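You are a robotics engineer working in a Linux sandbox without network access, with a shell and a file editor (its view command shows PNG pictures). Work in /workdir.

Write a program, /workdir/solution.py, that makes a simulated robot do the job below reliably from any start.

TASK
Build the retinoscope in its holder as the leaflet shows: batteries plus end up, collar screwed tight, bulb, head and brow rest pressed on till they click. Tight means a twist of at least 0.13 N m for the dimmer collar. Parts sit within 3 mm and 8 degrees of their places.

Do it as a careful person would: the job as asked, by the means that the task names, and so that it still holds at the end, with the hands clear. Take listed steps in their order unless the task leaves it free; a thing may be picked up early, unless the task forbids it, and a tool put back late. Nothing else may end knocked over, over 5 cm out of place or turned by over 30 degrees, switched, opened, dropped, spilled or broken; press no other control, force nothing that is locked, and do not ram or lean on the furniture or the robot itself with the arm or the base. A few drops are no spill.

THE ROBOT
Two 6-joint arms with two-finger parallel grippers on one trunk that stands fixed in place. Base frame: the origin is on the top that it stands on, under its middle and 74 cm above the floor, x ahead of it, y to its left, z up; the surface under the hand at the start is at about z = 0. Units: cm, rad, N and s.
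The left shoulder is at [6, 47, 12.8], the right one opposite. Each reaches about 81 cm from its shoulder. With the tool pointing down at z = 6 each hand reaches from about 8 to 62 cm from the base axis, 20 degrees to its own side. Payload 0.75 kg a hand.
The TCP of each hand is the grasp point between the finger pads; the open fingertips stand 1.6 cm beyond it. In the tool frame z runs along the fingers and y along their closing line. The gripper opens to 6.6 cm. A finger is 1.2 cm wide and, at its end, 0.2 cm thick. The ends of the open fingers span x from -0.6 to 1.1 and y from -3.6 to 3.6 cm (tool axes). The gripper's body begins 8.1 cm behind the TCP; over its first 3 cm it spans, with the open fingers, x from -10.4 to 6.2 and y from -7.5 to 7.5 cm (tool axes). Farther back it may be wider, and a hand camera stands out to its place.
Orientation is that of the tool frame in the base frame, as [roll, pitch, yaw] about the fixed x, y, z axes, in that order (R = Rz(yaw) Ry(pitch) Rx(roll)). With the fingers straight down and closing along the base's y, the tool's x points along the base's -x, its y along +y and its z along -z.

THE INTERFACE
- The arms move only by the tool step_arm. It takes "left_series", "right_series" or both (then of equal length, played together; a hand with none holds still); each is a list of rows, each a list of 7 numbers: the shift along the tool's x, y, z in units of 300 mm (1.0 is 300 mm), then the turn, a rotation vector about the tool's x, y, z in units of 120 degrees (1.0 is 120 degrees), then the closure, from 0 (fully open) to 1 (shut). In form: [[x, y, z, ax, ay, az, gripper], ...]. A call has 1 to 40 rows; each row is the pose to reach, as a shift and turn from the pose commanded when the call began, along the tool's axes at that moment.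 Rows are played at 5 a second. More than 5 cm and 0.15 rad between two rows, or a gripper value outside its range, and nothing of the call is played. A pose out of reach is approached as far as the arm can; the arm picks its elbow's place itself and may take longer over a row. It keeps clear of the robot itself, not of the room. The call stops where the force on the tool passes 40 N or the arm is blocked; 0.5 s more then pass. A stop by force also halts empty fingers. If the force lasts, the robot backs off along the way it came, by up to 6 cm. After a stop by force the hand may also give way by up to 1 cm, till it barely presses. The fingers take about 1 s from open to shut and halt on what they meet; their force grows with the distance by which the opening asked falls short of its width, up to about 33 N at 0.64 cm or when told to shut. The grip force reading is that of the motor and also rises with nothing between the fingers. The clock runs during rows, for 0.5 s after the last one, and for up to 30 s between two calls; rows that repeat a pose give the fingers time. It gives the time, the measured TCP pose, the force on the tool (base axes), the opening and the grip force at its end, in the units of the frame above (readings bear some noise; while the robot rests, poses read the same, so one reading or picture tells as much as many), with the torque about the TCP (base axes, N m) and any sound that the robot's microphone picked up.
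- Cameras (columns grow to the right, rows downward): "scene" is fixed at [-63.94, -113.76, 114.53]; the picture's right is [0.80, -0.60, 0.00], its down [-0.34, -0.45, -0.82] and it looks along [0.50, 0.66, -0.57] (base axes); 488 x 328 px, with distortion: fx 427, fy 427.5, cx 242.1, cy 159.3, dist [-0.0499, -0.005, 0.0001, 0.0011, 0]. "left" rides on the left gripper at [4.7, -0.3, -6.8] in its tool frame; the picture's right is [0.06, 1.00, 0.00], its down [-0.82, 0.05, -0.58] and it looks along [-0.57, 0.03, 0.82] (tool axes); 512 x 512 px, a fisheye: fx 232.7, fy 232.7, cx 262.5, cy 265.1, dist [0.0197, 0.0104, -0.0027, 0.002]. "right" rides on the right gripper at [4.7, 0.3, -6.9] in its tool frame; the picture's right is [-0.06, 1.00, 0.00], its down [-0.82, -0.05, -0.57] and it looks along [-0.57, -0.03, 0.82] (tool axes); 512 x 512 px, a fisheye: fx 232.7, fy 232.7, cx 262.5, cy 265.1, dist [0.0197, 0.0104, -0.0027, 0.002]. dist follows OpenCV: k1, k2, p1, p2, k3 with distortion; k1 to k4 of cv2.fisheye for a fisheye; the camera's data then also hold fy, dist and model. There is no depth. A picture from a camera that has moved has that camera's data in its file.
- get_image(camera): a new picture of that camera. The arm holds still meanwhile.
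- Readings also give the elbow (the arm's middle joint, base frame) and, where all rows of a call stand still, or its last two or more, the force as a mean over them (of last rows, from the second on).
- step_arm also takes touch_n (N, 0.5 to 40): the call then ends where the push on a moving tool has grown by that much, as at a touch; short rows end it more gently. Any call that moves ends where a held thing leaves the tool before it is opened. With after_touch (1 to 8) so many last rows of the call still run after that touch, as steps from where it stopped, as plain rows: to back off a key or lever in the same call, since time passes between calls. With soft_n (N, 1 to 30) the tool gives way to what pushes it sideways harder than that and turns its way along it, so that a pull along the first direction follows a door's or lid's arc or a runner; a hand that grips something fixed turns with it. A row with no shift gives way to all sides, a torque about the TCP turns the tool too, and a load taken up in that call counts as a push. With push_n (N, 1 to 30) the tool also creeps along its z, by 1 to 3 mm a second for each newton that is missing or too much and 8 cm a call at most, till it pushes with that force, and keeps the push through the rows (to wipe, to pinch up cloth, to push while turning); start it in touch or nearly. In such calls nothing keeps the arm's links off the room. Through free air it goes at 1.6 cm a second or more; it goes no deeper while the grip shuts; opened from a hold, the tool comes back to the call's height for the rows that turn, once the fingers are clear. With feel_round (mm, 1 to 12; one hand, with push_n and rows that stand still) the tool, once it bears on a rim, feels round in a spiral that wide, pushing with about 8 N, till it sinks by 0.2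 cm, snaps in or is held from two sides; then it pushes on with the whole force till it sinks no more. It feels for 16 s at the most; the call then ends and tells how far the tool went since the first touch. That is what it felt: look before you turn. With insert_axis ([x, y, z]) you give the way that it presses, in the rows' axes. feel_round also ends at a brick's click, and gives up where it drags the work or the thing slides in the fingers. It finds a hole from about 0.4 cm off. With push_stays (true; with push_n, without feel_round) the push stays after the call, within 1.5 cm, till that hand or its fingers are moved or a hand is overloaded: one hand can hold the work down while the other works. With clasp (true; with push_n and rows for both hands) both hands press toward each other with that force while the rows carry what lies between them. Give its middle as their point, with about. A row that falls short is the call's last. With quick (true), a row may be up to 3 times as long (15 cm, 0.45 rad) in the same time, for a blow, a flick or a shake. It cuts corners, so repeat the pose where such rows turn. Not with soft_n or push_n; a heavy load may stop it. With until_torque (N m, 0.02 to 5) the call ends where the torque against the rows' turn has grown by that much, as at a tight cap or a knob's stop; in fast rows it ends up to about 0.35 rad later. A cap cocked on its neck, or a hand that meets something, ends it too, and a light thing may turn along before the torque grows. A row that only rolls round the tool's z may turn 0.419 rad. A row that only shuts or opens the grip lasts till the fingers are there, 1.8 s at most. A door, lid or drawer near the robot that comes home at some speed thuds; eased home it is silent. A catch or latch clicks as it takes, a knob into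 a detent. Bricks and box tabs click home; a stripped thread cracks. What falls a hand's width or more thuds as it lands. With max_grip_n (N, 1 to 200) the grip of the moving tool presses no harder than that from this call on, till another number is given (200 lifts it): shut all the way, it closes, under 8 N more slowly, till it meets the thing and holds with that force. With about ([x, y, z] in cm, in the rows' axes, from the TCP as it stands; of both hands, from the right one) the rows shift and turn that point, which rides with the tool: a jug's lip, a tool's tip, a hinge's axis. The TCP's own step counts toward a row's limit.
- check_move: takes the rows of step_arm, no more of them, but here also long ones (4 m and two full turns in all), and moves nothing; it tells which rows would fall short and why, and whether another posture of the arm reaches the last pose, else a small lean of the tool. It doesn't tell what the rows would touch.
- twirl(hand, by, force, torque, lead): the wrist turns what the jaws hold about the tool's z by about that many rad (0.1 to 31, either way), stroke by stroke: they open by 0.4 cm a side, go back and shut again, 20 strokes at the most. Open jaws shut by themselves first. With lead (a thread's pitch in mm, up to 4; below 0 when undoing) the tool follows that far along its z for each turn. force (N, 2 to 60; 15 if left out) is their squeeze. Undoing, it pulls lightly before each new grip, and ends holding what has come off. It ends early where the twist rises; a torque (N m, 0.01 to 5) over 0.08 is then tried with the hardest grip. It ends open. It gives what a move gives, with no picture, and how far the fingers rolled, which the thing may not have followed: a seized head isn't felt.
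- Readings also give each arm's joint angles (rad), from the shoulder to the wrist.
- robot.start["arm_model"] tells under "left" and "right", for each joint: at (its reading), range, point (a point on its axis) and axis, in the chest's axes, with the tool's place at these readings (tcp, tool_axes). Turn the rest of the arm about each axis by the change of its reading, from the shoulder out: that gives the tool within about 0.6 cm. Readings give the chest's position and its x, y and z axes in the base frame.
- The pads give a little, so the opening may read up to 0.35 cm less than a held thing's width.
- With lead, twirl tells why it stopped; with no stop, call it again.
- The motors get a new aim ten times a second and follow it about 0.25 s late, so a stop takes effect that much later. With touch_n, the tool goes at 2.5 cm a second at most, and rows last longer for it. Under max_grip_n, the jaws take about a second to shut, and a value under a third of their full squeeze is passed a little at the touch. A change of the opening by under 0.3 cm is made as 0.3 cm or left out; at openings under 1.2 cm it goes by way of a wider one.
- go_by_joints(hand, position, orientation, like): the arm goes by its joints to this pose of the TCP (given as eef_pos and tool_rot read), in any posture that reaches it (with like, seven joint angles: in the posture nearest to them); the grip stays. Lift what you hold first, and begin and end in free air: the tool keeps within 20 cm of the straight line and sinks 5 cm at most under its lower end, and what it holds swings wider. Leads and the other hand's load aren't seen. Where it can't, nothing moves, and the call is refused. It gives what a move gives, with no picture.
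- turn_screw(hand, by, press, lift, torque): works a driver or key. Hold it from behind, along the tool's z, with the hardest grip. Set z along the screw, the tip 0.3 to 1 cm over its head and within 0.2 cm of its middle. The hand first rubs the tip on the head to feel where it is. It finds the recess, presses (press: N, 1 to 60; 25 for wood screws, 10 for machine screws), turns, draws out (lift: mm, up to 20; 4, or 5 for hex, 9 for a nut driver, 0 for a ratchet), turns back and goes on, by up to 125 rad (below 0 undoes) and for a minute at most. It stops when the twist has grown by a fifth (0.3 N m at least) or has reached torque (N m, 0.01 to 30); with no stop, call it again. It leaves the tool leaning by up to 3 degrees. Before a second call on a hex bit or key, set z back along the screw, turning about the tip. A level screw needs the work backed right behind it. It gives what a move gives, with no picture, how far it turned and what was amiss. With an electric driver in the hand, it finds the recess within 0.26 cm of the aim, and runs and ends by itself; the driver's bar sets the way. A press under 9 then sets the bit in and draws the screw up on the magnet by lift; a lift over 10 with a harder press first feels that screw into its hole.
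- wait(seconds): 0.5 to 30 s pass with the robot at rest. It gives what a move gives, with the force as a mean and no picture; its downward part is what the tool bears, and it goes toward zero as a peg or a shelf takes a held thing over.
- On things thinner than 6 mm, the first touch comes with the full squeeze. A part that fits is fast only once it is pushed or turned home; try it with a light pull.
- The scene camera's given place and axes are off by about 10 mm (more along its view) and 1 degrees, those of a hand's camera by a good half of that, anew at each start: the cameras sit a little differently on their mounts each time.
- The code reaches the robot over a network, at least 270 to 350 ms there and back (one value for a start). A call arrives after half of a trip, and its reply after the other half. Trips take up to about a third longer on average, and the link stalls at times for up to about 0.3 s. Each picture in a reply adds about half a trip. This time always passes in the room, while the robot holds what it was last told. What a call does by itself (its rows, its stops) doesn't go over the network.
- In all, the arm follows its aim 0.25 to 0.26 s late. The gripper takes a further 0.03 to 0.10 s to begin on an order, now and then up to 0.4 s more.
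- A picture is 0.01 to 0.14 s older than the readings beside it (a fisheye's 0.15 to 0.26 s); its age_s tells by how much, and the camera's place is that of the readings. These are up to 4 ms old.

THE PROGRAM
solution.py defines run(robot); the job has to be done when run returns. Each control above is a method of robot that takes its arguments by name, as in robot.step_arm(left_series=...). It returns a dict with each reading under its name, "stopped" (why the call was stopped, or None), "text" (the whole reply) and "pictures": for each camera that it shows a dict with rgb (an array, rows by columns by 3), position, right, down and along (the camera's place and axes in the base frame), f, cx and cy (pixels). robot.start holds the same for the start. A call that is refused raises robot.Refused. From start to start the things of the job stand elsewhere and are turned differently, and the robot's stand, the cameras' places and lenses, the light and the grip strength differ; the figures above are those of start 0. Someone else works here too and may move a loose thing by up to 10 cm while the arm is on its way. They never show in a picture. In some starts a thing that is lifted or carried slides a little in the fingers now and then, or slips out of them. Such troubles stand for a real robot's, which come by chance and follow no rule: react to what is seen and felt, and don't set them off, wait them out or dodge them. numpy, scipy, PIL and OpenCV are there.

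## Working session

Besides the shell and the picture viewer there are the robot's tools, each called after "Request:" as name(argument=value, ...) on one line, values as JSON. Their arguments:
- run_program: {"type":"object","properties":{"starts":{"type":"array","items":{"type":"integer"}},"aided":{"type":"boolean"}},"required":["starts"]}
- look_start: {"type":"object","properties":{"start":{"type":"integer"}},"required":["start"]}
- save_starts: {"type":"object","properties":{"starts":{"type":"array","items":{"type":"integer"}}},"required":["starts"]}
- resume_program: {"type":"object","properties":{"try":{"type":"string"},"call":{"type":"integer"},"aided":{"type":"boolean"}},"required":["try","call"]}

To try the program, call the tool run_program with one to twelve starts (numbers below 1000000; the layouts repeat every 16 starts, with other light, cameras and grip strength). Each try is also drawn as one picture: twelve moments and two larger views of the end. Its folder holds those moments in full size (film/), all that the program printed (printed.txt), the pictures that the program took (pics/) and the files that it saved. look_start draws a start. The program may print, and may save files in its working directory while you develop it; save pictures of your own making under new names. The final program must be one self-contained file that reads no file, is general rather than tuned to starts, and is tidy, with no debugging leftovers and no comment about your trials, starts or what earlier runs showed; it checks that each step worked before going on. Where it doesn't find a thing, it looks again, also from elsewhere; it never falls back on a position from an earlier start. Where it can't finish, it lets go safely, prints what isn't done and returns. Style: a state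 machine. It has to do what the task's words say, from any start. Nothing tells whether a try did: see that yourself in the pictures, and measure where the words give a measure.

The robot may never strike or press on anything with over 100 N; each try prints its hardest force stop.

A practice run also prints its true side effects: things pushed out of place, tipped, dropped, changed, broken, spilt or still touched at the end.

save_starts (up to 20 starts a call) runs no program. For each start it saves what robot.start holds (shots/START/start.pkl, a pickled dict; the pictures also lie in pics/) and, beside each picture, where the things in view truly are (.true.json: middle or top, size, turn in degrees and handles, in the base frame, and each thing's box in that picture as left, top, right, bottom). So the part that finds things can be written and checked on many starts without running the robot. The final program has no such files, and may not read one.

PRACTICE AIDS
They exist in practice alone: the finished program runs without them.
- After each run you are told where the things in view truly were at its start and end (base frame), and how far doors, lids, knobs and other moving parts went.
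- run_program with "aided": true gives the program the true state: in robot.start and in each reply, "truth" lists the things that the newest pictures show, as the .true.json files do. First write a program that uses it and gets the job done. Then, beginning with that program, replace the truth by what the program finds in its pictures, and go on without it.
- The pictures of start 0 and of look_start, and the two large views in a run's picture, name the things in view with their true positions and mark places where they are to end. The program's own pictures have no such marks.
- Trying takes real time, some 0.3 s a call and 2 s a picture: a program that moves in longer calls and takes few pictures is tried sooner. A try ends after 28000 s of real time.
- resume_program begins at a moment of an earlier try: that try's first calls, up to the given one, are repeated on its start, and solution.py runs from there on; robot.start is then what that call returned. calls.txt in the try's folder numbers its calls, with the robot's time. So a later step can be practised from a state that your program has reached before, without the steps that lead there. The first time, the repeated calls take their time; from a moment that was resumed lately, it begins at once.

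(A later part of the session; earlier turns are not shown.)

View /workdir/tmp/m.png

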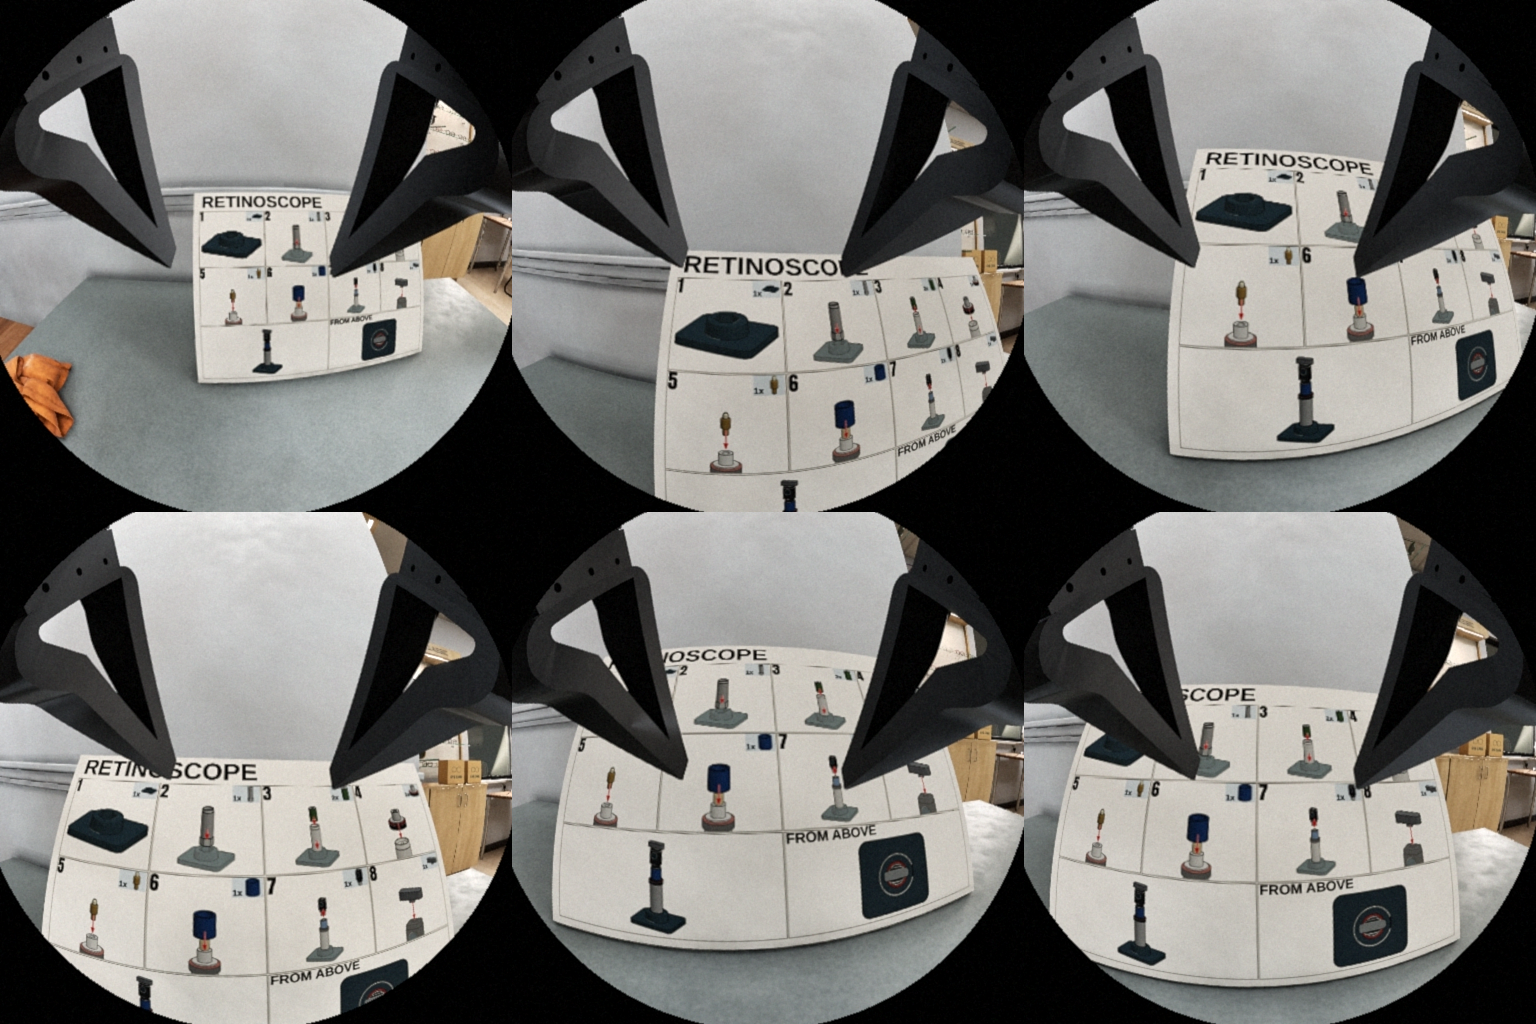

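View /workdir/tmp/a10.png

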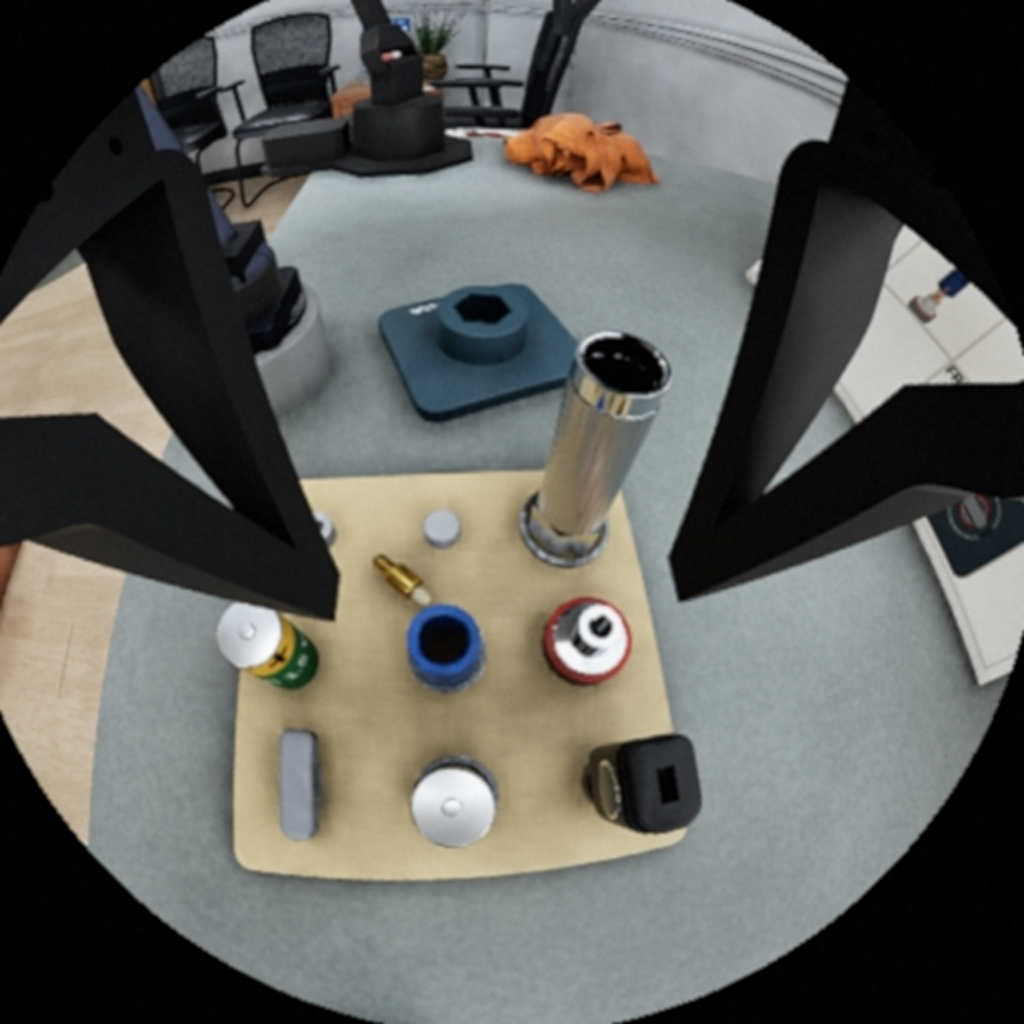

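View /workdir/tmp/a11.png

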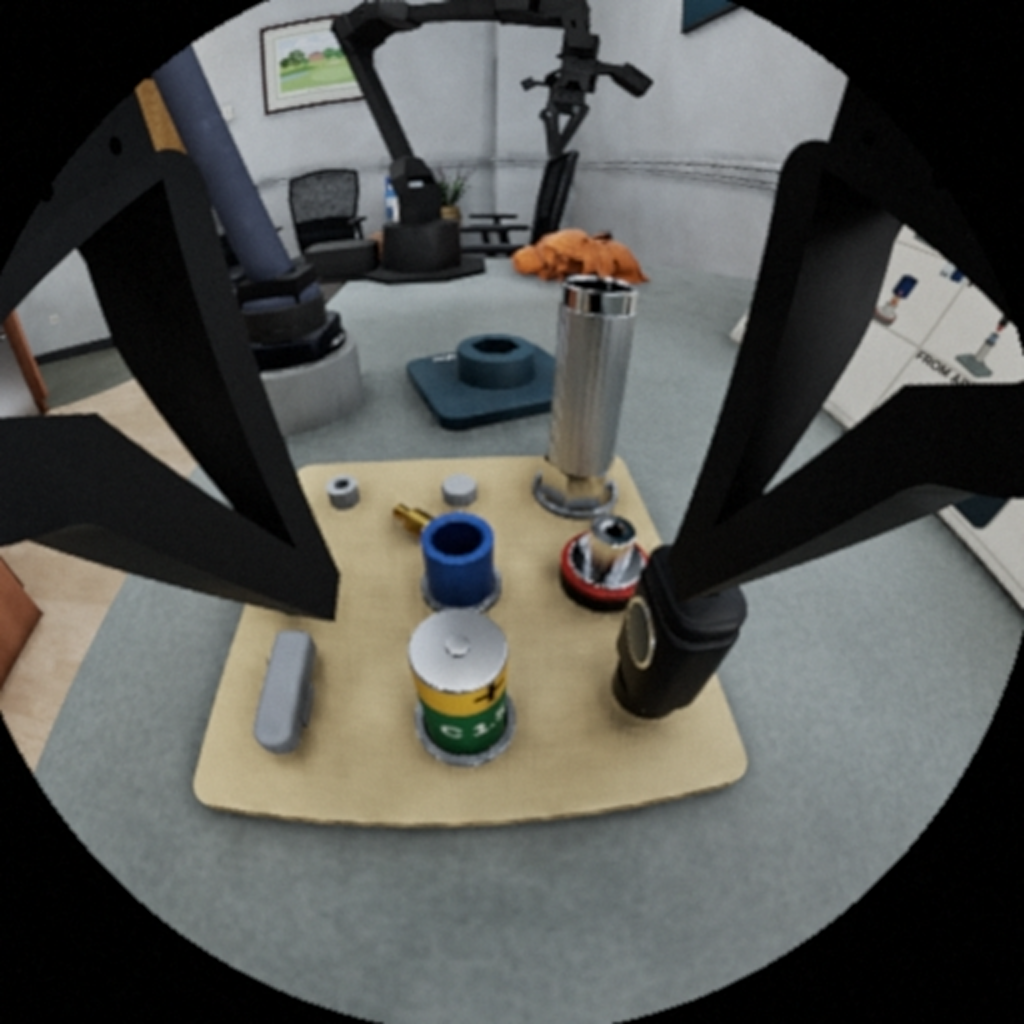

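View /workdir/runs/003_start3/film.png

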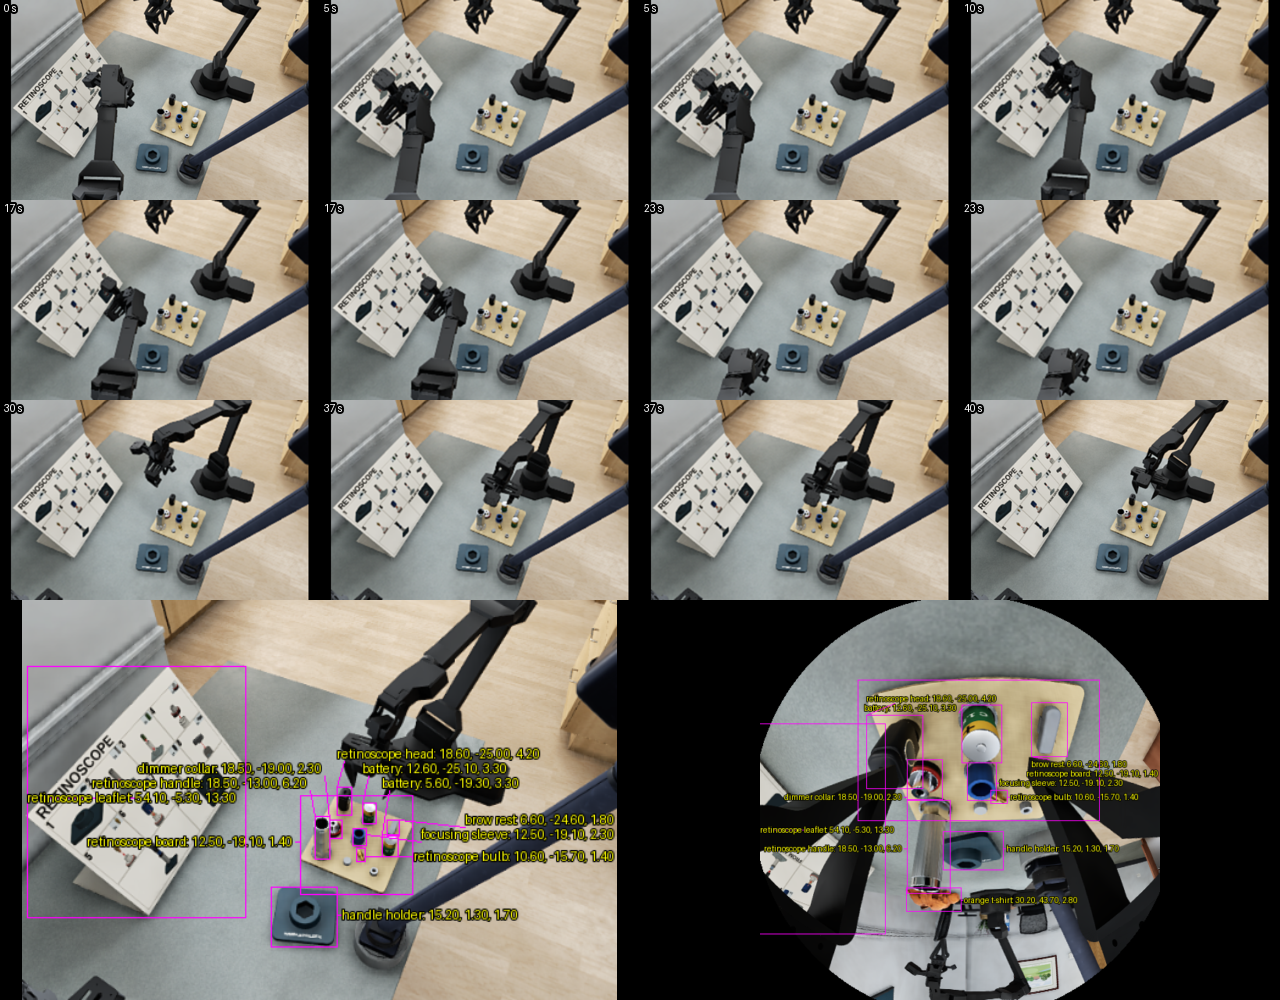

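```bash
cd /workdir; mkdir -p dev; cat > dev/tc.py <<'EOF'
"""dev only: true camera pose from the truth boxes"""
import numpy as np, pickle
from scipy.spatial.transform import Rotation as Rot
from scipy.optimize import least_squares
def proj(pic, Xc):
    r=np.hypot(Xc[...,0],Xc[...,1])+1e-12; th=np.arctan2(r,Xc[...,2]); k=pic['dist']
    d=th*(1+k[0]*th**2+k[1]*th**4+k[2]*th**6+k[3]*th**8)
    return np.stack([pic['f']*d*Xc[...,0]/r+pic['cx'],pic['fy']*d*Xc[...,1]/r+pic['cy']],-1)
def corners(o):
    s=np.array(o['size'])/2
    c=np.array([[a,b,d] for a in(-1,1) for b in(-1,1) for d in(-1,1)])*s
    return c@Rot.from_euler('z',o['yaw'],degrees=True).as_matrix().T+o['centre']
def truecam(pic,truth,verbose=False):
    R0=np.array([pic['right'],pic['down'],pic['along']]).T; p0=np.array(pic['position'])
    obs=[o for o in truth if 'box' in o and o.get('tilt')==0 and 'leaflet' not in o['name']]
    def res(x):
        R=Rot.from_rotvec(x[:3]).as_matrix()@R0; p=p0+x[3:]
        out=[]
        for o in obs:
            uv=proj(pic,(corners(o)-p)@R)
            out+=list(np.r_[uv.min(0),uv.max(0)]-o['box'])
        return np.array(out)
    s=least_squares(res,np.zeros(6),loss='soft_l1')
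    if verbose:
        for o,r in zip(obs,s.fun.reshape(-1,4)): print('   ',o['name'],o['box'],r.round(1))
    return s.x,np.sqrt(np.mean(s.fun**2)),len(obs)
if __name__=='__main__':
    P=pickle.load(open('runs/003_start3/pics.pkl','rb'))
    for i in range(7,12):
        pic=list(P[i]['pictures'].values())[0]
        x,e,n=truecam(pic,P[i]['truth'],i==9)
        print(i,pic['position'],np.degrees(x[:3]).round(2),x[3:].round(2),round(e,2),n)
    print(P[9]['truth'])
EOF
python3 dev/tc.py
```

```text
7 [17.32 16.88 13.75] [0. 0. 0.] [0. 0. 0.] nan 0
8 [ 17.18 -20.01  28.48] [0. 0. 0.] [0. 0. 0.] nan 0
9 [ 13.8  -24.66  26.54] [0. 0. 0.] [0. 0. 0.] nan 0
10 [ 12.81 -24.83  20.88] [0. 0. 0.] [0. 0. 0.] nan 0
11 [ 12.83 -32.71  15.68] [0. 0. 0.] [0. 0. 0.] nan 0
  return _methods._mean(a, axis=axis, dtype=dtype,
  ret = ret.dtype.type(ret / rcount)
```

```bash
cd /workdir; mkdir -p src exp; cat > src/a_head.py <<'EOF'
import numpy as np
import cv2
from scipy.spatial.transform import Rotation

EX, EY, EZ = np.eye(3)


def unit(v):
    v = np.asarray(v, float)
    return v / (np.linalg.norm(v, axis=-1, keepdims=True) + 1e-12)


def turn(vector):
    return Rotation.from_rotvec(np.array(vector, float)).as_matrix()


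def turn_vector(R):
    return Rotation.from_matrix(R).as_rotvec()


def about(axis, degrees):
    return turn(unit(axis) * np.radians(degrees))


def pose(p=(0, 0, 0), R=np.eye(3)):
    T = np.eye(4)
    T[:3, :3], T[:3, 3] = R, p
    return T


def inv(T):
    return pose(-T[:3, :3].T @ T[:3, 3], T[:3, :3].T)


def carry(T, points):
    return np.asarray(points) @ T[:3, :3].T + T[:3, 3]


def shifted(T, d):
    return pose(T[:3, 3] + d, T[:3, :3])


def gap(A, B):
    """Distance (cm) and angle (degrees) between two poses."""
    return (np.linalg.norm(A[:3, 3] - B[:3, 3]),
            np.degrees(np.linalg.norm(turn_vector(A[:3, :3].T @ B[:3, :3]))))


def blend(A, B, s):
    w = turn_vector(A[:3, :3].T @ B[:3, :3])
    return pose(A[:3, 3] + s * (B[:3, 3] - A[:3, 3]), A[:3, :3] @ turn(s * w))


def tool_axes(heading, lean=0.0):
    """Fingers down, the camera looking toward heading, the fingers leaning that way."""
    return about(EZ, heading) @ about(EY, 180 - lean)
EOF
cat > exp/arm0.py <<'EOF'
import time, pickle
class Arm:
    def __init__(s, robot, name):
        s.robot, s.name = robot, name
        m = robot.start['arm_model'][name]
        pts = np.array(m['point'])
        s.shoulder = pts[1] + robot.start['chest position']
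        s.sign = np.array([1,1,1,1,1,1.]) if name == 'right' else np.array([-1,1,1,-1,1,-1.])
        s.range = np.array(m['range'])[[0,1,3,4,5,6]]
        s.grip = 0.0
        s.read(robot.start); s.cmd = s.T.copy()
    def read(s, rep):
        n = s.name
        s.rep = rep
        s.T = pose(rep[n+'_eef_pos'], Rotation.from_euler('xyz', rep[n+'_tool_rot']).as_matrix())
        s.q = np.array(rep[n+'_joint angles'])[[0,1,3,4,5,6]] * s.sign
        s.width = rep[n+'_gripper_width']; s.force=np.array(rep.get(n+'_mean force', rep[n+'_contact_force']))
    def fk(s, q):
        A = turn(EZ*q[0]) @ turn(EY*q[1]); B = A @ turn(EY*q[2])
        R = B @ turn(EZ*q[3]) @ turn(EY*q[4]) @ turn(EZ*q[5])
        return pose(s.shoulder + A @ [6,0,30] + B @ [0,0,30] + R @ [0,0,19.97], R)
    def ik(s, T, near=None):
        near = s.q if near is None else near
        w = T[:3,3] - 19.97*T[:3,2] - s.shoulder
        a, b, off = np.hypot(6,30), 30.0, np.arctan2(6,30)
        d = np.linalg.norm(w)
        if d > a+b-0.3: return None
        q0 = np.arctan2(w[1], w[0])
        bend = np.arccos((d*d-a*a-b*b)/(2*a*b))
        q1 = np.arctan2(np.hypot(w[0],w[1]), w[2]) - np.arctan2(b*np.sin(bend), a+b*np.cos(bend)) - off
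        q2 = bend + off
        M = (turn(EZ*q0) @ turn(EY*(q1+q2))).T @ T[:3,:3]
        best = None
        for sg in (1,-1):
            q = np.array([q0,q1,q2,np.arctan2(sg*M[1,2], sg*M[0,2]), sg*np.arccos(np.clip(M[2,2],-1,1)), np.arctan2(sg*M[2,1], -sg*M[2,0])])
            if best is None or abs(q-near).sum() < abs(best-near).sum(): best = q
        return best if (best > s.range[:,0]).all() and (best < s.range[:,1]).all() else None
    def row(s, T, grip=None):
        D = inv(s.cmd) @ T
        return [float(v) for v in np.r_[D[:3,3]/30, turn_vector(D[:3,:3])/np.radians(120), s.grip if grip is None else grip]]
    def play(s, poses, **kw):
        for i in range(0, len(poses), 40):
            part = poses[i:i+40]
            rep = s.robot.step_arm(**{s.name+'_series': [s.row(T) for T in part]}, **kw)
            s.read(rep); s.cmd = part[-1]
            if rep['stopped'] or gap(s.cmd, s.T)[0] > 2.5:
                print('STOP', rep['stopped'], gap(s.cmd, s.T), rep['text'].split('chest axes')[-1][50:]); s.cmd = s.T.copy(); break
        return rep
    def move(s, T, step=3.0, hold=2, **kw):
        if s.ik(T) is None:
            print('unreachable', s.name, T[:3,3]); return None
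        d, a = gap(s.cmd, T)
        n = int(max(1, np.ceil(d/step), np.ceil(a/7.5)))
        return s.play([blend(s.cmd, T, k/n) for k in range(1, n+1)] + [T]*hold, **kw)
    def snap(s, tag=''):
        rep = s.robot.get_image(camera=s.name)
        pic = dict(rep['pictures'][s.name]); pic.update(tag=tag, hand=s.name, tool=s.T.copy(), q=s.q.copy(), width=s.width, truth=rep.get('truth'), force=s.force)
        PICS.append(pic); return pic
PICS = []
def save(): pickle.dump(PICS, open('pics.pkl','wb'))
EOF
cat > exp/e2.py <<'EOF'
def run(robot):
    L, R = Arm(robot,'left'), Arm(robot,'right')
    for a in (L,R): print(gap(a.fk(a.q), a.T), a.ik(a.T)-a.q)
    def cam_at(a, p, heading, lean):
        Rm = tool_axes(heading, lean)
        return pose(np.array(p) - Rm @ [4.7,0,-6.8], Rm)
    L.move(pose([30,20,28], tool_axes(0,30)))
    for p in ([41,5,14],[44,0,24]):
        if L.move(cam_at(L,p,0,35)): L.snap('leaf')
    L.move(pose([30,30,28], tool_axes(0,0)))
    R.move(pose([33,-25,28], tool_axes(0,30)))
    for p in ([46,-15,27],[44,-15,19],[44,-22,20],[41,-16,13],[39,2,13]):
        if R.move(cam_at(R,p,4,35)): R.snap('leaf')
    R.move(pose([30,-25,25], tool_axes(0,0)))
    # check_move
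    R.move(pose([15,-20,22], tool_axes(90,0)))
    for p in ([0,-15,16],[0,-8,16],[2,-5,8],[20,12,15]):
        T = pose(p, tool_axes(90,0))
        rep = robot.check_move(right_series=[R.row(blend(R.cmd,T,k/4)) for k in range(1,5)])
        print(p, rep)
    # friction
    T0 = pose([22,0,20], tool_axes(70,30)); R.move(T0)
    for a, T0 in ((R,T0),(L,pose([20,20,20], tool_axes(-70,0)))):
        if a is L: R.move(pose([25,-25,25], tool_axes(70,0))); L.move(T0)
        q0 = a.ik(T0)
        for ax in range(3):
            for d in list(np.arange(1,8)*0.25)+list(np.arange(6,-8,-1)*0.25)+[0]:
                T = shifted(T0, np.eye(3)[ax]*d); a.move(T)
                print(a.name, ax, '%5.2f'%d, (a.T[:3,3]-T0[:3,3]).round(2), 'dq mrad', ((a.ik(T)-a.q)*1000).round(0), 'F', a.force.round(1))
    save()
EOF
cat src/a_head.py exp/arm0.py exp/e2.py > solution.py
```

```text
(no output)
```

Request:
run_program(starts=[3], aided=true)

```text
start 3: the program ran to its end; ended at 235 s after 156 calls; force stops 0; side effects: none; picture: runs/004_start3/film.png
truly, at the start (base frame, cm): handle holder middle [15.2, 1.3, 1.7], turned -160.0 degrees; retinoscope handle middle [18.5, -13.0, 6.2], turned -90.0 degrees; battery middle [5.6, -19.3, 3.3], turned 145.0 degrees; battery middle [12.6, -25.1, 3.3], turned -50.0 degrees; focusing sleeve middle [12.5, -19.1, 2.3], turned 90.0 degrees; dimmer collar middle [18.5, -19.0, 2.3], turned -90.0 degrees; retinoscope bulb middle [10.6, -15.7, 1.4], turned -134.0 degrees; retinoscope head middle [18.6, -25.0, 4.2], turned -90.0 degrees; brow rest middle [6.6, -24.6, 1.8], turned -90.0 degrees; retinoscope leaflet middle [54.1, -5.3, 13.3], turned -86.0 degrees; retinoscope board middle [12.5, -19.1, 1.4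], turned -90.0 degrees
truly, at the end (base frame, cm): handle holder middle [15.2, 1.3, 1.7], turned -160.0 degrees; retinoscope handle middle [18.5, -13.0, 6.2], turned -90.0 degrees; battery middle [5.6, -19.3, 3.3], turned 145.0 degrees; battery middle [12.6, -25.1, 3.3], turned -50.0 degrees; focusing sleeve middle [12.5, -19.1, 2.3], turned 90.0 degrees; dimmer collar middle [18.5, -19.0, 2.3], turned -90.0 degrees; retinoscope bulb middle [10.6, -15.7, 1.4], turned -134.0 degrees; retinoscope head middle [18.6, -25.0, 4.2], turned -90.0 degrees; brow rest middle [6.6, -24.6, 1.8], turned -90.0 degrees; retinoscope board middle [12.5, -19.1, 1.4], turned -90.0 degrees; orange t-shirt middle [30.2, 43.7, 2.8], its own corners (two of the hem, then the upper outer ends) [[23.9, 45.5, 0.2], [26.7, 36.8, 0.2], [29.8, 34.1, 0.1], [25.8, 51.9, 0.1]], the middle of its top edge [40.1, 41.6, 0.2], 20% lying open; retinoscope leaflet middle [54.7, -4.7, 13.3], turned -86.0 degrees
3.  -0.   3.  -5.] F [-3.2  7.1 -4.5]
left 1 -0.75 [-0.03 -0.3   0.12] dq mrad [ -6.  17. -14.  -0.   4.  -4.] F [-2.8  7.7 -4.7]
left 1 -1.00 [-0.03 -0.58  0.04] dq mrad [ -7.  15. -15.  -0.   4.  -5.] F [-3.2  7.7 -4.4]
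left 1 -1.25 [-0.01 -0.87  0.1 ] dq mrad [ -6.  14. -11.  -0.   4.  -5.] F [-3.4  7.6 -5. ]
left 1 -1.50 [-0.04 -1.07  0.06] dq mrad [ -7.  16. -16.  -0.   5.  -5.] F [-3.2  7.9 -5. ]
left 1 -1.75 [-0.03 -1.32  0.  ] dq mrad [ -6.  14. -17.  -0.   5.  -4.] F [-3.3  7.6 -4.2]
left 1  0.00 [ 0.11 -0.17  0.01] dq mrad [-2. -5.  5. -0.  3. -2.] F [ 4.3 -9.4  2.6]
left 2  0.25 [ 0.09 -0.06  0.  ] dq mrad [-2. -6. -2. -0.  8. -2.] F [ 2.9 -6.  -1.5]
left 2  0.50 [-0.02  0.09  0.1 ] dq mrad [ -2.  -5. -10.  -0.   6.  -2.] F [ 0.3 -0.9 -5.6]
left 2  0.75 [-0.05  0.16  0.22] dq mrad [ -2.  -4. -14.  -0.   7.  -2.] F [ 0.1 -1.1 -5.8]
left 2  1.00 [-0.04  0.18  0.52] dq mrad [ -2.  -5. -13.  -0.   5.  -2.] F [ 0.3 -0.6 -6.5]
left 2  1.25 [-0.07  0.22  0.75] dq mrad [ -2.  -2. -16.  -0.   7.  -2.] F [ 0.7 -1.  -6.3]
left 2  1.50 [-0.06  0.18  1.02] dq mrad [ -2.  -2. -14.  -0.   8.  -2.] F [-0.2 -0.4 -6.1]
left 2  1.75 [-0.04  0.16  1.33] dq mrad [ -2.  -1. -11.  -0.   5.  -4.] F [-0.5 -0.2 -6.1]
left 2  1.50 [-0.03  0.16  1.36] dq mrad [-2. -0. -3. -0. -3. -4.] F [ 1.9 -4.9  0.2]
left 2  1.25 [0.05 0.05 1.31] dq mrad [-2.  0.  2. -0. -0. -4.] F [ 3.9 -8.   4.2]
left 2  1.00 [0.02 0.11 1.05] dq mrad [-2.  1. -1. -0. -2. -4.] F [ 4.2 -8.1  4.1]
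left 2  0.75 [0.04 0.09 0.85] dq mrad [-2.  3. -0. -0. -2. -4.] F [ 4.3 -7.6  4.3]
left 2  0.50 [0.02 0.09 0.63] dq mrad [-2.  3.  0. -0. -1. -4.] F [ 3.4 -6.9  4.2]
left 2  0.25 [0.02 0.1  0.4 ] dq mrad [-2.  4.  0. -0.  1. -4.] F [ 3.4 -6.1  4.4]
left 2  0.00 [0.01 0.11 0.17] dq mrad [-4.  5.  0. -0.  1. -4.] F [ 3.1 -5.6  4.4]
left 2 -0.25 [ 0.    0.1  -0.02] dq mrad [-4.  6.  1. -0. -1. -4.] F [ 2.6 -5.7  4.1]
left 2 -0.50 [-0.01  0.16 -0.33] dq mrad [-4.  7. -3. -0.  0. -4.] F [ 2.4 -5.4  4.1]
left 2 -0.75 [ 0.02  0.1  -0.41] dq mrad [-4. 10.  1. -0. -1. -4.] F [ 1.9 -3.9  4.2]
left 2 -1.00 [ 0.01  0.1  -0.6 ] dq mrad [-4. 11.  4. -0. -1. -4.] F [ 1.2 -2.7  4.8]
left 2 -1.25 [ 0.06  0.08 -0.72] dq mrad [-4. 11.  5. -0. -2. -4.] F [ 0.7 -2.   4.7]
left 2 -1.50 [ 0.03  0.08 -0.99] dq mrad [-4. 12.  4. -0. -1. -4.] F [ 1.1 -1.9  4.7]
left 2 -1.75 [-0.03  0.15 -1.27] dq mrad [-4. 13.  2. -0. -2. -4.] F [ 0.7 -2.1  4.6]
left 2  0.00 [-0.09  0.32 -0.19] dq mrad [ -4.   5. -12.  -0.   3.  -4.] F [-1.   1.6 -5.5]
```

```bash
cd /workdir; head -c 6500 runs/004_start3/printed.txt; cat > dev/show.py <<'EOF'
import sys,pickle,cv2,numpy as np
def grid(ims,n):
    while len(ims)%n: ims.append(np.zeros_like(ims[0]))
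    return np.vstack([np.hstack(ims[i:i+n]) for i in range(0,len(ims),n)])
if __name__=='__main__':
    P=pickle.load(open(sys.argv[1]+'/pics.pkl','rb'))
    idx=eval(sys.argv[2]); n=int(sys.argv[3]); sc=float(sys.argv[4]); crop=eval(sys.argv[5]) if len(sys.argv)>5 else (0,0,512,512)
    ims=[]
    for i in idx:
        im=P[i]['rgb'][::-1,::-1,::-1][crop[1]:crop[3],crop[0]:crop[2]]
        im=cv2.resize(im,None,fx=sc,fy=sc,interpolation=cv2.INTER_CUBIC).copy()
        cv2.putText(im,f"{i} {P[i]['tag']}",(4,16),0,0.55,(0,0,255),2); ims.append(im)
    cv2.imwrite('tmp/m.png',grid(ims,n))
EOF
python3 dev/show.py runs/004_start3 "range(1,7)" 3 1.5 "(60,130,450,512)"
```

```text
(np.float64(0.09813905667704279), np.float64(0.1577292439589132)) [-0.00086426 -0.00680183  0.00987121  0.0005931  -0.00539414 -0.00201796]
(np.float64(0.024131239356426602), np.float64(0.1704381994011366)) [ 0.00221141 -0.00051997  0.00081218 -0.00192611 -0.00117353 -0.00038496]
unreachable left [51.75033438  0.         21.12557535]
[0, -15, 16] {'stopped': None, 'text': 'every row is in reach', 'every row is in reach': '', 'truth': [{'name': 'handle holder', 'centre': [15.2, 1.3, 1.7], 'size': [12.0, 11.0, 3.4], 'yaw': -160.0, 'tilt': 0, 'foot_top_z': [0.0, 3.4]}, {'name': 'retinoscope handle', 'centre': [18.5, -13.0, 6.2], 'size': [3.2, 3.7, 10.8], 'yaw': -90.0, 'tilt': 0, 'foot_top_z': [0.8, 11.6]}, {'name': 'battery', 'centre': [5.6, -19.3, 3.3], 'size': [2.6, 2.6, 5.0], 'yaw': 145.0, 'tilt': 0, 'foot_top_z': [0.8, 5.8]}, {'name': 'battery', 'centre': [12.6, -25.1, 3.3], 'size': [2.6, 2.6, 5.0], 'yaw': -50.0, 'tilt': 0, 'foot_top_z': [0.8, 5.8]}, {'name': 'focusing sleeve', 'centre': [12.5, -19.1, 2.3], 'size': [2.8, 2.8, 3.0], 'yaw': 90.0, 'tilt': 0, 'foot_top_z': [0.8, 3.8]}, {'name': 'dimmer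 collar', 'centre': [18.5, -19.0, 2.3], 'size': [3.8, 3.8, 3.0], 'yaw': -90.0, 'tilt': 0, 'foot_top_z': [0.8, 3.8]}, {'name': 'retinoscope bulb', 'centre': [10.6, -15.7, 1.4], 'size': [1.2, 1.2, 3.2], 'yaw': -134.0, 'tilt': 90, 'foot_top_z': [0.7, 2.1]}, {'name': 'retinoscope head', 'centre': [18.6, -25.0, 4.2], 'size': [3.0, 2.5, 6.8], 'yaw': -90.0, 'tilt': 0, 'foot_top_z': [0.8, 7.7]}, {'name': 'brow rest', 'centre': [6.6, -24.6, 1.8], 'size': [4.4, 1.4, 1.8], 'yaw': -90.0, 'tilt': 0, 'foot_top_z': [0.9, 2.7]}, {'name': 'retinoscope board', 'centre': [12.5, -19.1, 1.4], 'size': [19.0, 19.0, 2.8], 'yaw': -90.0, 'tilt': 0, 'foot_top_z': [0.0, 2.8]}, {'name': 'retinoscope leaflet', 'centre': [54.7, -4.7, 13.3], 'size': [42.0, 19.3, 26.5], 'yaw': -86.0, 'tilt': 0, 'foot_top_z': [0.0, 26.5]}], 'pictures': {}}
[0, -8, 16] {'stopped': None, 'text': 'every row is in reach', 'every row is in reach': '', 'truth': [{'name': 'handle holder', 'centre': [15.2, 1.3, 1.7], 'size': [12.0, 11.0, 3.4], 'yaw': -160.0, 'tilt': 0, 'foot_top_z': [0.0, 3.4]}, {'name': 'retinoscope handle', 'centre': [18.5, -13.0, 6.2], 'size': [3.2, 3.7, 10.8], 'yaw': -90.0, 'tilt': 0, 'foot_top_z': [0.8, 11.6]}, {'name': 'battery', 'centre': [5.6, -19.3, 3.3], 'size': [2.6, 2.6, 5.0], 'yaw': 145.0, 'tilt': 0, 'foot_top_z': [0.8, 5.8]}, {'name': 'battery', 'centre': [12.6, -25.1, 3.3], 'size': [2.6, 2.6, 5.0], 'yaw': -50.0, 'tilt': 0, 'foot_top_z': [0.8, 5.8]}, {'name': 'focusing sleeve', 'centre': [12.5, -19.1, 2.3], 'size': [2.8, 2.8, 3.0], 'yaw': 90.0, 'tilt': 0, 'foot_top_z': [0.8, 3.8]}, {'name': 'dimmer collar', 'centre': [18.5, -19.0, 2.3], 'size': [3.8, 3.8, 3.0], 'yaw': -90.0, 'tilt': 0, 'foot_top_z': [0.8, 3.8]}, {'name': 'retinoscope bulb', 'centre': [10.6, -15.7, 1.4], 'size': [1.2, 1.2, 3.2], 'yaw':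 -134.0, 'tilt': 90, 'foot_top_z': [0.7, 2.1]}, {'name': 'retinoscope head', 'centre': [18.6, -25.0, 4.2], 'size': [3.0, 2.5, 6.8], 'yaw': -90.0, 'tilt': 0, 'foot_top_z': [0.8, 7.7]}, {'name': 'brow rest', 'centre': [6.6, -24.6, 1.8], 'size': [4.4, 1.4, 1.8], 'yaw': -90.0, 'tilt': 0, 'foot_top_z': [0.9, 2.7]}, {'name': 'retinoscope board', 'centre': [12.5, -19.1, 1.4], 'size': [19.0, 19.0, 2.8], 'yaw': -90.0, 'tilt': 0, 'foot_top_z': [0.0, 2.8]}, {'name': 'retinoscope leaflet', 'centre': [54.7, -4.7, 13.3], 'size': [42.0, 19.3, 26.5], 'yaw': -86.0, 'tilt': 0, 'foot_top_z': [0.0, 26.5]}], 'pictures': {}}
[2, -5, 8] {'stopped': None, 'text': 'every row is in reach', 'every row is in reach': '', 'truth': [{'name': 'handle holder', 'centre': [15.2, 1.3, 1.7], 'size': [12.0, 11.0, 3.4], 'yaw': -160.0, 'tilt': 0, 'foot_top_z': [0.0, 3.4]}, {'name': 'retinoscope handle', 'centre': [18.5, -13.0, 6.2], 'size': [3.2, 3.7, 10.8], 'yaw': -90.0, 'tilt': 0, 'foot_top_z': [0.8, 11.6]}, {'name': 'battery', 'centre': [5.6, -19.3, 3.3], 'size': [2.6, 2.6, 5.0], 'yaw': 145.0, 'tilt': 0, 'foot_top_z': [0.8, 5.8]}, {'name': 'battery', 'centre': [12.6, -25.1, 3.3], 'size': [2.6, 2.6, 5.0], 'yaw': -50.0, 'tilt': 0, 'foot_top_z': [0.8, 5.8]}, {'name': 'focusing sleeve', 'centre': [12.5, -19.1, 2.3], 'size': [2.8, 2.8, 3.0], 'yaw': 90.0, 'tilt': 0, 'foot_top_z': [0.8, 3.8]}, {'name': 'dimmer collar', 'centre': [18.5, -19.0, 2.3], 'size': [3.8, 3.8, 3.0], 'yaw': -90.0, 'tilt': 0, 'foot_top_z': [0.8, 3.8]}, {'name': 'retinoscope bulb', 'centre': [10.6, -15.7, 1.4], 'size': [1.2, 1.2, 3.2], 'yaw': -134.0, 'tilt': 90, 'foot_top_z': [0.7, 2.1]}, {'name': 'retinoscope head', 'centre': [18.6, -25.0, 4.2], 'size': [3.0, 2.5, 6.8], 'yaw': -90.0, 'tilt': 0, 'foot_top_z': [0.8, 7.7]}, {'name': 'brow rest',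 'centre': [6.6, -24.6, 1.8], 'size': [4.4, 1.4, 1.8], 'yaw': -90.0, 'tilt': 0, 'foot_top_z': [0.9, 2.7]}, {'name': 'retinoscope board', 'centre': [12.5, -19.1, 1.4], 'size': [19.0, 19.0, 2.8], 'yaw': -90.0, 'tilt': 0, 'foot_top_z': [0.0, 2.8]}, {'name': 'retinoscope leaflet', 'centre': [54.7, -4.7, 13.3], 'size': [42.0, 19.3, 26.5], 'yaw': -86.0, 'tilt': 0, 'foot_top_z': [0.0, 26.5]}], 'pictures': {}}
[20, 12, 15] {'stopped': None, 'text': 'right hand would fall short: row 4 (row 4: the arm is stretched; short by 4.7 cm and 0.0 rad; no clear posture reaches the last pose from here; it does with the tool turned by [0.524, 0.0, 0.0] rad about the base axes)', 'right hand would fall short': 'row 4 (row 4: the arm is stretched; short by 4.7 cm and 0.0 rad; no clear posture reaches the last pose from here; it does with the tool turned by [0.524, 0.0, 0.0] rad about the base axes)', 'truth': [{'name': 'handle holder', 'centre': [15.2, 1.3, 1.7], 'size': [12.0, 11.0, 3.4], 'yaw': -160.0, 'tilt': 0, 'foot_top_z': [0.0, 3.4]}, {'name': 'retinoscope handle', 'centre': [18.5, -13.0, 6.2], 'size': [3.2, 3.7, 10.8], 'yaw': -90.0, 'tilt': 0, 'foot_top_z': [0.8, 11.6]}, {'name': 'battery', 'centre': [5.6, -19.3, 3.3], 'size': [2.6, 2.6, 5.0], 'yaw': 145.0, 'tilt': 0, 'foot_top_z': [0.8, 5.8]}, {'name': 'battery', 'centre': [12.6, -25.1, 3.3], 'size': [2.6, 2.6, 5.0], 'yaw': -50.0, 'tilt': 0, 'foot_top_z': [0.8, 5.8]}, {'name': 'focusing sleeve', 'centre': [12.5, -19.1, 2.3], 'size': [2.8, 2.8, 3.0], 'yaw': 90.0, 'tilt': 0, 'foot_top_z': [0.8, 3.8]}, {'name': 'dimmer collar', 'centre': [18.5, -19.0, 2.3], 'size': [3.8, 3.8, 3.0], 'yaw': -90.0, 'tilt': 0, 'foot_top_z': [0.8, 3.8]}, {'name': 'retinoscope bulb', 'centre': [10.6, -15.7, 1.4], 'size': [1.2, 1.2, 3.2], Traceback (most recent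 call last):
  File "/workdir/dev/show.py", line 10, in <module>
    im=P[i]['rgb'][::-1,::-1,::-1][crop[1]:crop[3],crop[0]:crop[2]]
       ~^^^
IndexError: list index out of range
```

View /workdir/tmp/m.png

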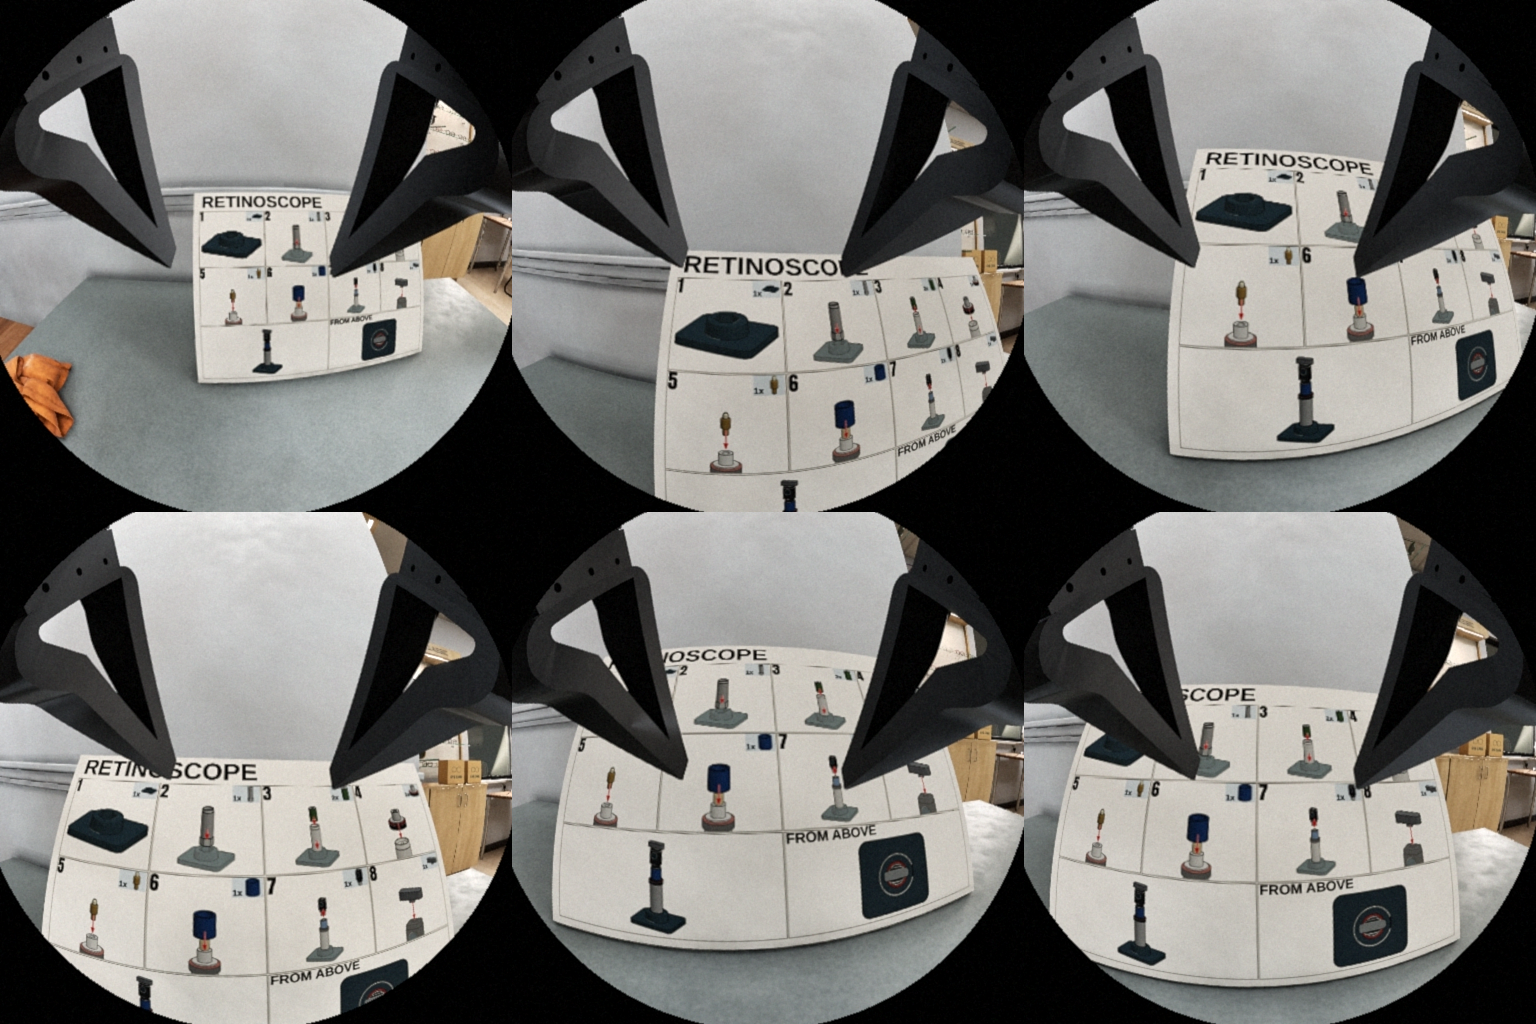

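```bash
cd /workdir; grep -E "^right [012]" runs/004_start3/printed.txt | awk 'NR<=22 || NR>44' | cut -c7-110; python3 dev/show.py runs/004_start3 "range(0,6)" 3 1.6 "(80,130,430,480)"
```

```text
0  0.25 [ 0.16 -0.22 -0.37] dq mrad [-4. -3. -3. 11. -8. -9.] F [ -4.1 -10.   -3.3]
0  0.50 [ 0.39 -0.28 -0.36] dq mrad [-4. -1. -5. 12. -8. -9.] F [-3.2 -7.2 -1.2]
0  0.75 [ 0.64 -0.31 -0.5 ] dq mrad [-3. -2. -8. 11. -7. -8.] F [-3.9 -9.5 -2.6]
0  1.00 [ 0.93 -0.3  -0.51] dq mrad [-2. -2. -9. 12. -6. -8.] F [-3.9 -9.7 -2.6]
0  1.25 [ 1.1  -0.31 -0.38] dq mrad [ -4.  -1.  -9.  12.  -5. -11.] F [ -4.3 -10.4  -3.7]
0  1.50 [ 1.43 -0.18 -0.35] dq mrad [-3. -2. -5. 13. -6. -9.] F [ -4.2 -10.2  -4. ]
0  1.75 [ 1.64 -0.23 -0.39] dq mrad [-4. -2. -7. 12. -5. -9.] F [-3.9 -9.8 -3.9]
0  1.50 [ 1.64 -0.21 -0.37] dq mrad [ 2. -5. -3.  9. -6. -2.] F [-1.8 -5.7 -2.2]
0  1.25 [ 1.47 -0.15 -0.38] dq mrad [ 3. -8.  1.  9. -7. -2.] F [ 0.5 -0.8  1.1]
0  1.00 [ 1.2  -0.09 -0.41] dq mrad [  3. -11.   5.   8.  -8.  -3.] F [1.2 1.4 0.8]
0  0.75 [ 1.    0.   -0.45] dq mrad [  2. -14.   7.   8.  -9.  -5.] F [2.9 6.6 2.4]
0  0.50 [ 0.72 -0.02 -0.58] dq mrad [  3. -17.   7.   8. -10.  -2.] F [3.1 7.8 3.5]
0  0.25 [ 0.51 -0.06 -0.85] dq mrad [  3. -17.   4.   8.  -7.  -2.] F [3.7 9.  2.9]
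0  0.00 [ 0.16  0.02 -0.84] dq mrad [  0. -20.   5.   9.  -8.  -4.] F [3.6 8.5 1.6]
0 -0.25 [ 0.03  0.04 -0.89] dq mrad [  3. -22.   7.   7.  -9.  -3.] F [ 4.3 10.5  2.2]
0 -0.50 [-0.22  0.05 -0.99] dq mrad [  2. -25.   9.   8. -10.  -3.] F [ 4.3 11.1  2.6]
0 -0.75 [-0.42  0.1  -1.02] dq mrad [  2. -26.   8.   8. -10.  -2.] F [ 4.3 12.2  2.1]
0 -1.00 [-0.62  0.07 -1.06] dq mrad [  6. -27.  10.   6. -11.   1.] F [ 4.6 12.8  2. ]
0 -1.25 [-0.9   0.09 -1.07] dq mrad [  5. -29.  10.   6. -12.   0.] F [ 4.2 11.6  1.5]
0 -1.50 [-1.17  0.16 -1.05] dq mrad [  4. -30.  13.   7. -12.  -0.] F [ 4.  11.1  0.6]
0 -1.75 [-1.4   0.14 -1.04] dq mrad [  5. -29.  13.   7. -13.   1.] F [ 4.4 13.   1.8]
0  0.00 [ 0.09 -0.23 -0.8 ] dq mrad [  0. -12.  -5.  11.  -8.  -8.] F [-2.  -4.6 -4. ]
2  0.25 [ 0.26 -0.32 -0.28] dq mrad [ 5. -4. -8.  6. -1.  3.] F [-3.  -9.8 -3.8]
2  0.50 [ 0.22 -0.29 -0.06] dq mrad [ 4. -5. -6.  7. -4.  2.] F [-2.3 -9.4 -4.2]
2  0.75 [ 0.26 -0.24  0.27] dq mrad [ 4. -8. -3.  7. -6.  2.] F [-2.5 -9.5 -4.5]
2  1.00 [ 0.24 -0.28  0.29] dq mrad [ 4. -9. -8.  7. -3.  2.] F [-2.1 -7.1 -4.5]
2  1.25 [ 0.25 -0.21  0.59] dq mrad [  4. -10.  -5.   7.  -2.   2.] F [-2.2 -8.3 -4.3]
2  1.50 [ 0.25 -0.2   0.9 ] dq mrad [  4. -11.  -2.   8.  -7.   2.] F [-2.4 -8.2 -4.4]
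2  1.75 [ 0.22 -0.2   1.01] dq mrad [  4. -12.  -4.   8.  -6.   2.] F [-2.  -7.  -4.8]
2  1.50 [ 0.25 -0.16  1.05] dq mrad [  4. -11.   3.   8. -10.   2.] F [-0.  -0.5  0.5]
2  1.25 [ 0.29 -0.02  1.12] dq mrad [  4. -10.  10.   7.  -9.   2.] F [1.  3.2 3.8]
2  1.00 [ 0.28 -0.02  1.02] dq mrad [  4.  -9.  15.   7. -12.   2.] F [1.5 3.5 4.2]
2  0.75 [ 0.27 -0.04  0.69] dq mrad [  4.  -8.  11.   7. -11.   2.] F [1.2 3.7 4.3]
2  0.50 [ 0.27 -0.03  0.52] dq mrad [  4.  -7.  13.   7. -13.   2.] F [1.5 3.5 4.3]
2  0.25 [ 0.27 -0.04  0.31] dq mrad [  2.  -6.  13.   7. -12.   1.] F [1.4 2.7 4.4]
2  0.00 [ 0.27 -0.05  0.09] dq mrad [  2.  -5.  10.   7. -11.   1.] F [1.4 1.8 4. ]
2 -0.25 [ 0.23 -0.05 -0.14] dq mrad [  2.  -5.  10.   7. -10.   1.] F [1.2 1.9 4.6]
2 -0.50 [ 0.22 -0.06 -0.42] dq mrad [  2.  -3.   9.   7. -10.  -1.] F [1.1 1.8 4.2]
2 -0.75 [ 0.21 -0.08 -0.7 ] dq mrad [ 2. -2.  6.  9. -7. -1.] F [1.  1.3 4.9]
2 -1.00 [ 0.2  -0.12 -0.95] dq mrad [ 2. -0.  4.  9. -6. -1.] F [1.1 1.1 4.5]
2 -1.25 [ 0.17 -0.15 -1.21] dq mrad [ 2. -1.  2.  8. -6. -2.] F [0.7 1.2 4.8]
2 -1.50 [ 0.21 -0.07 -1.4 ] dq mrad [  2.  -3.   9.   8. -10.  -2.] F [0.4 0.6 4.4]
2 -1.75 [ 0.22 -0.04 -1.54] dq mrad [  2.  -3.  11.   8. -11.  -2.] F [0.7 1.1 4.6]
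2  0.00 [ 0.19 -0.2  -0.82] dq mrad [  2. -13.  -5.   9.  -4.  -3.] F [-1.7 -6.2 -4.5]
```

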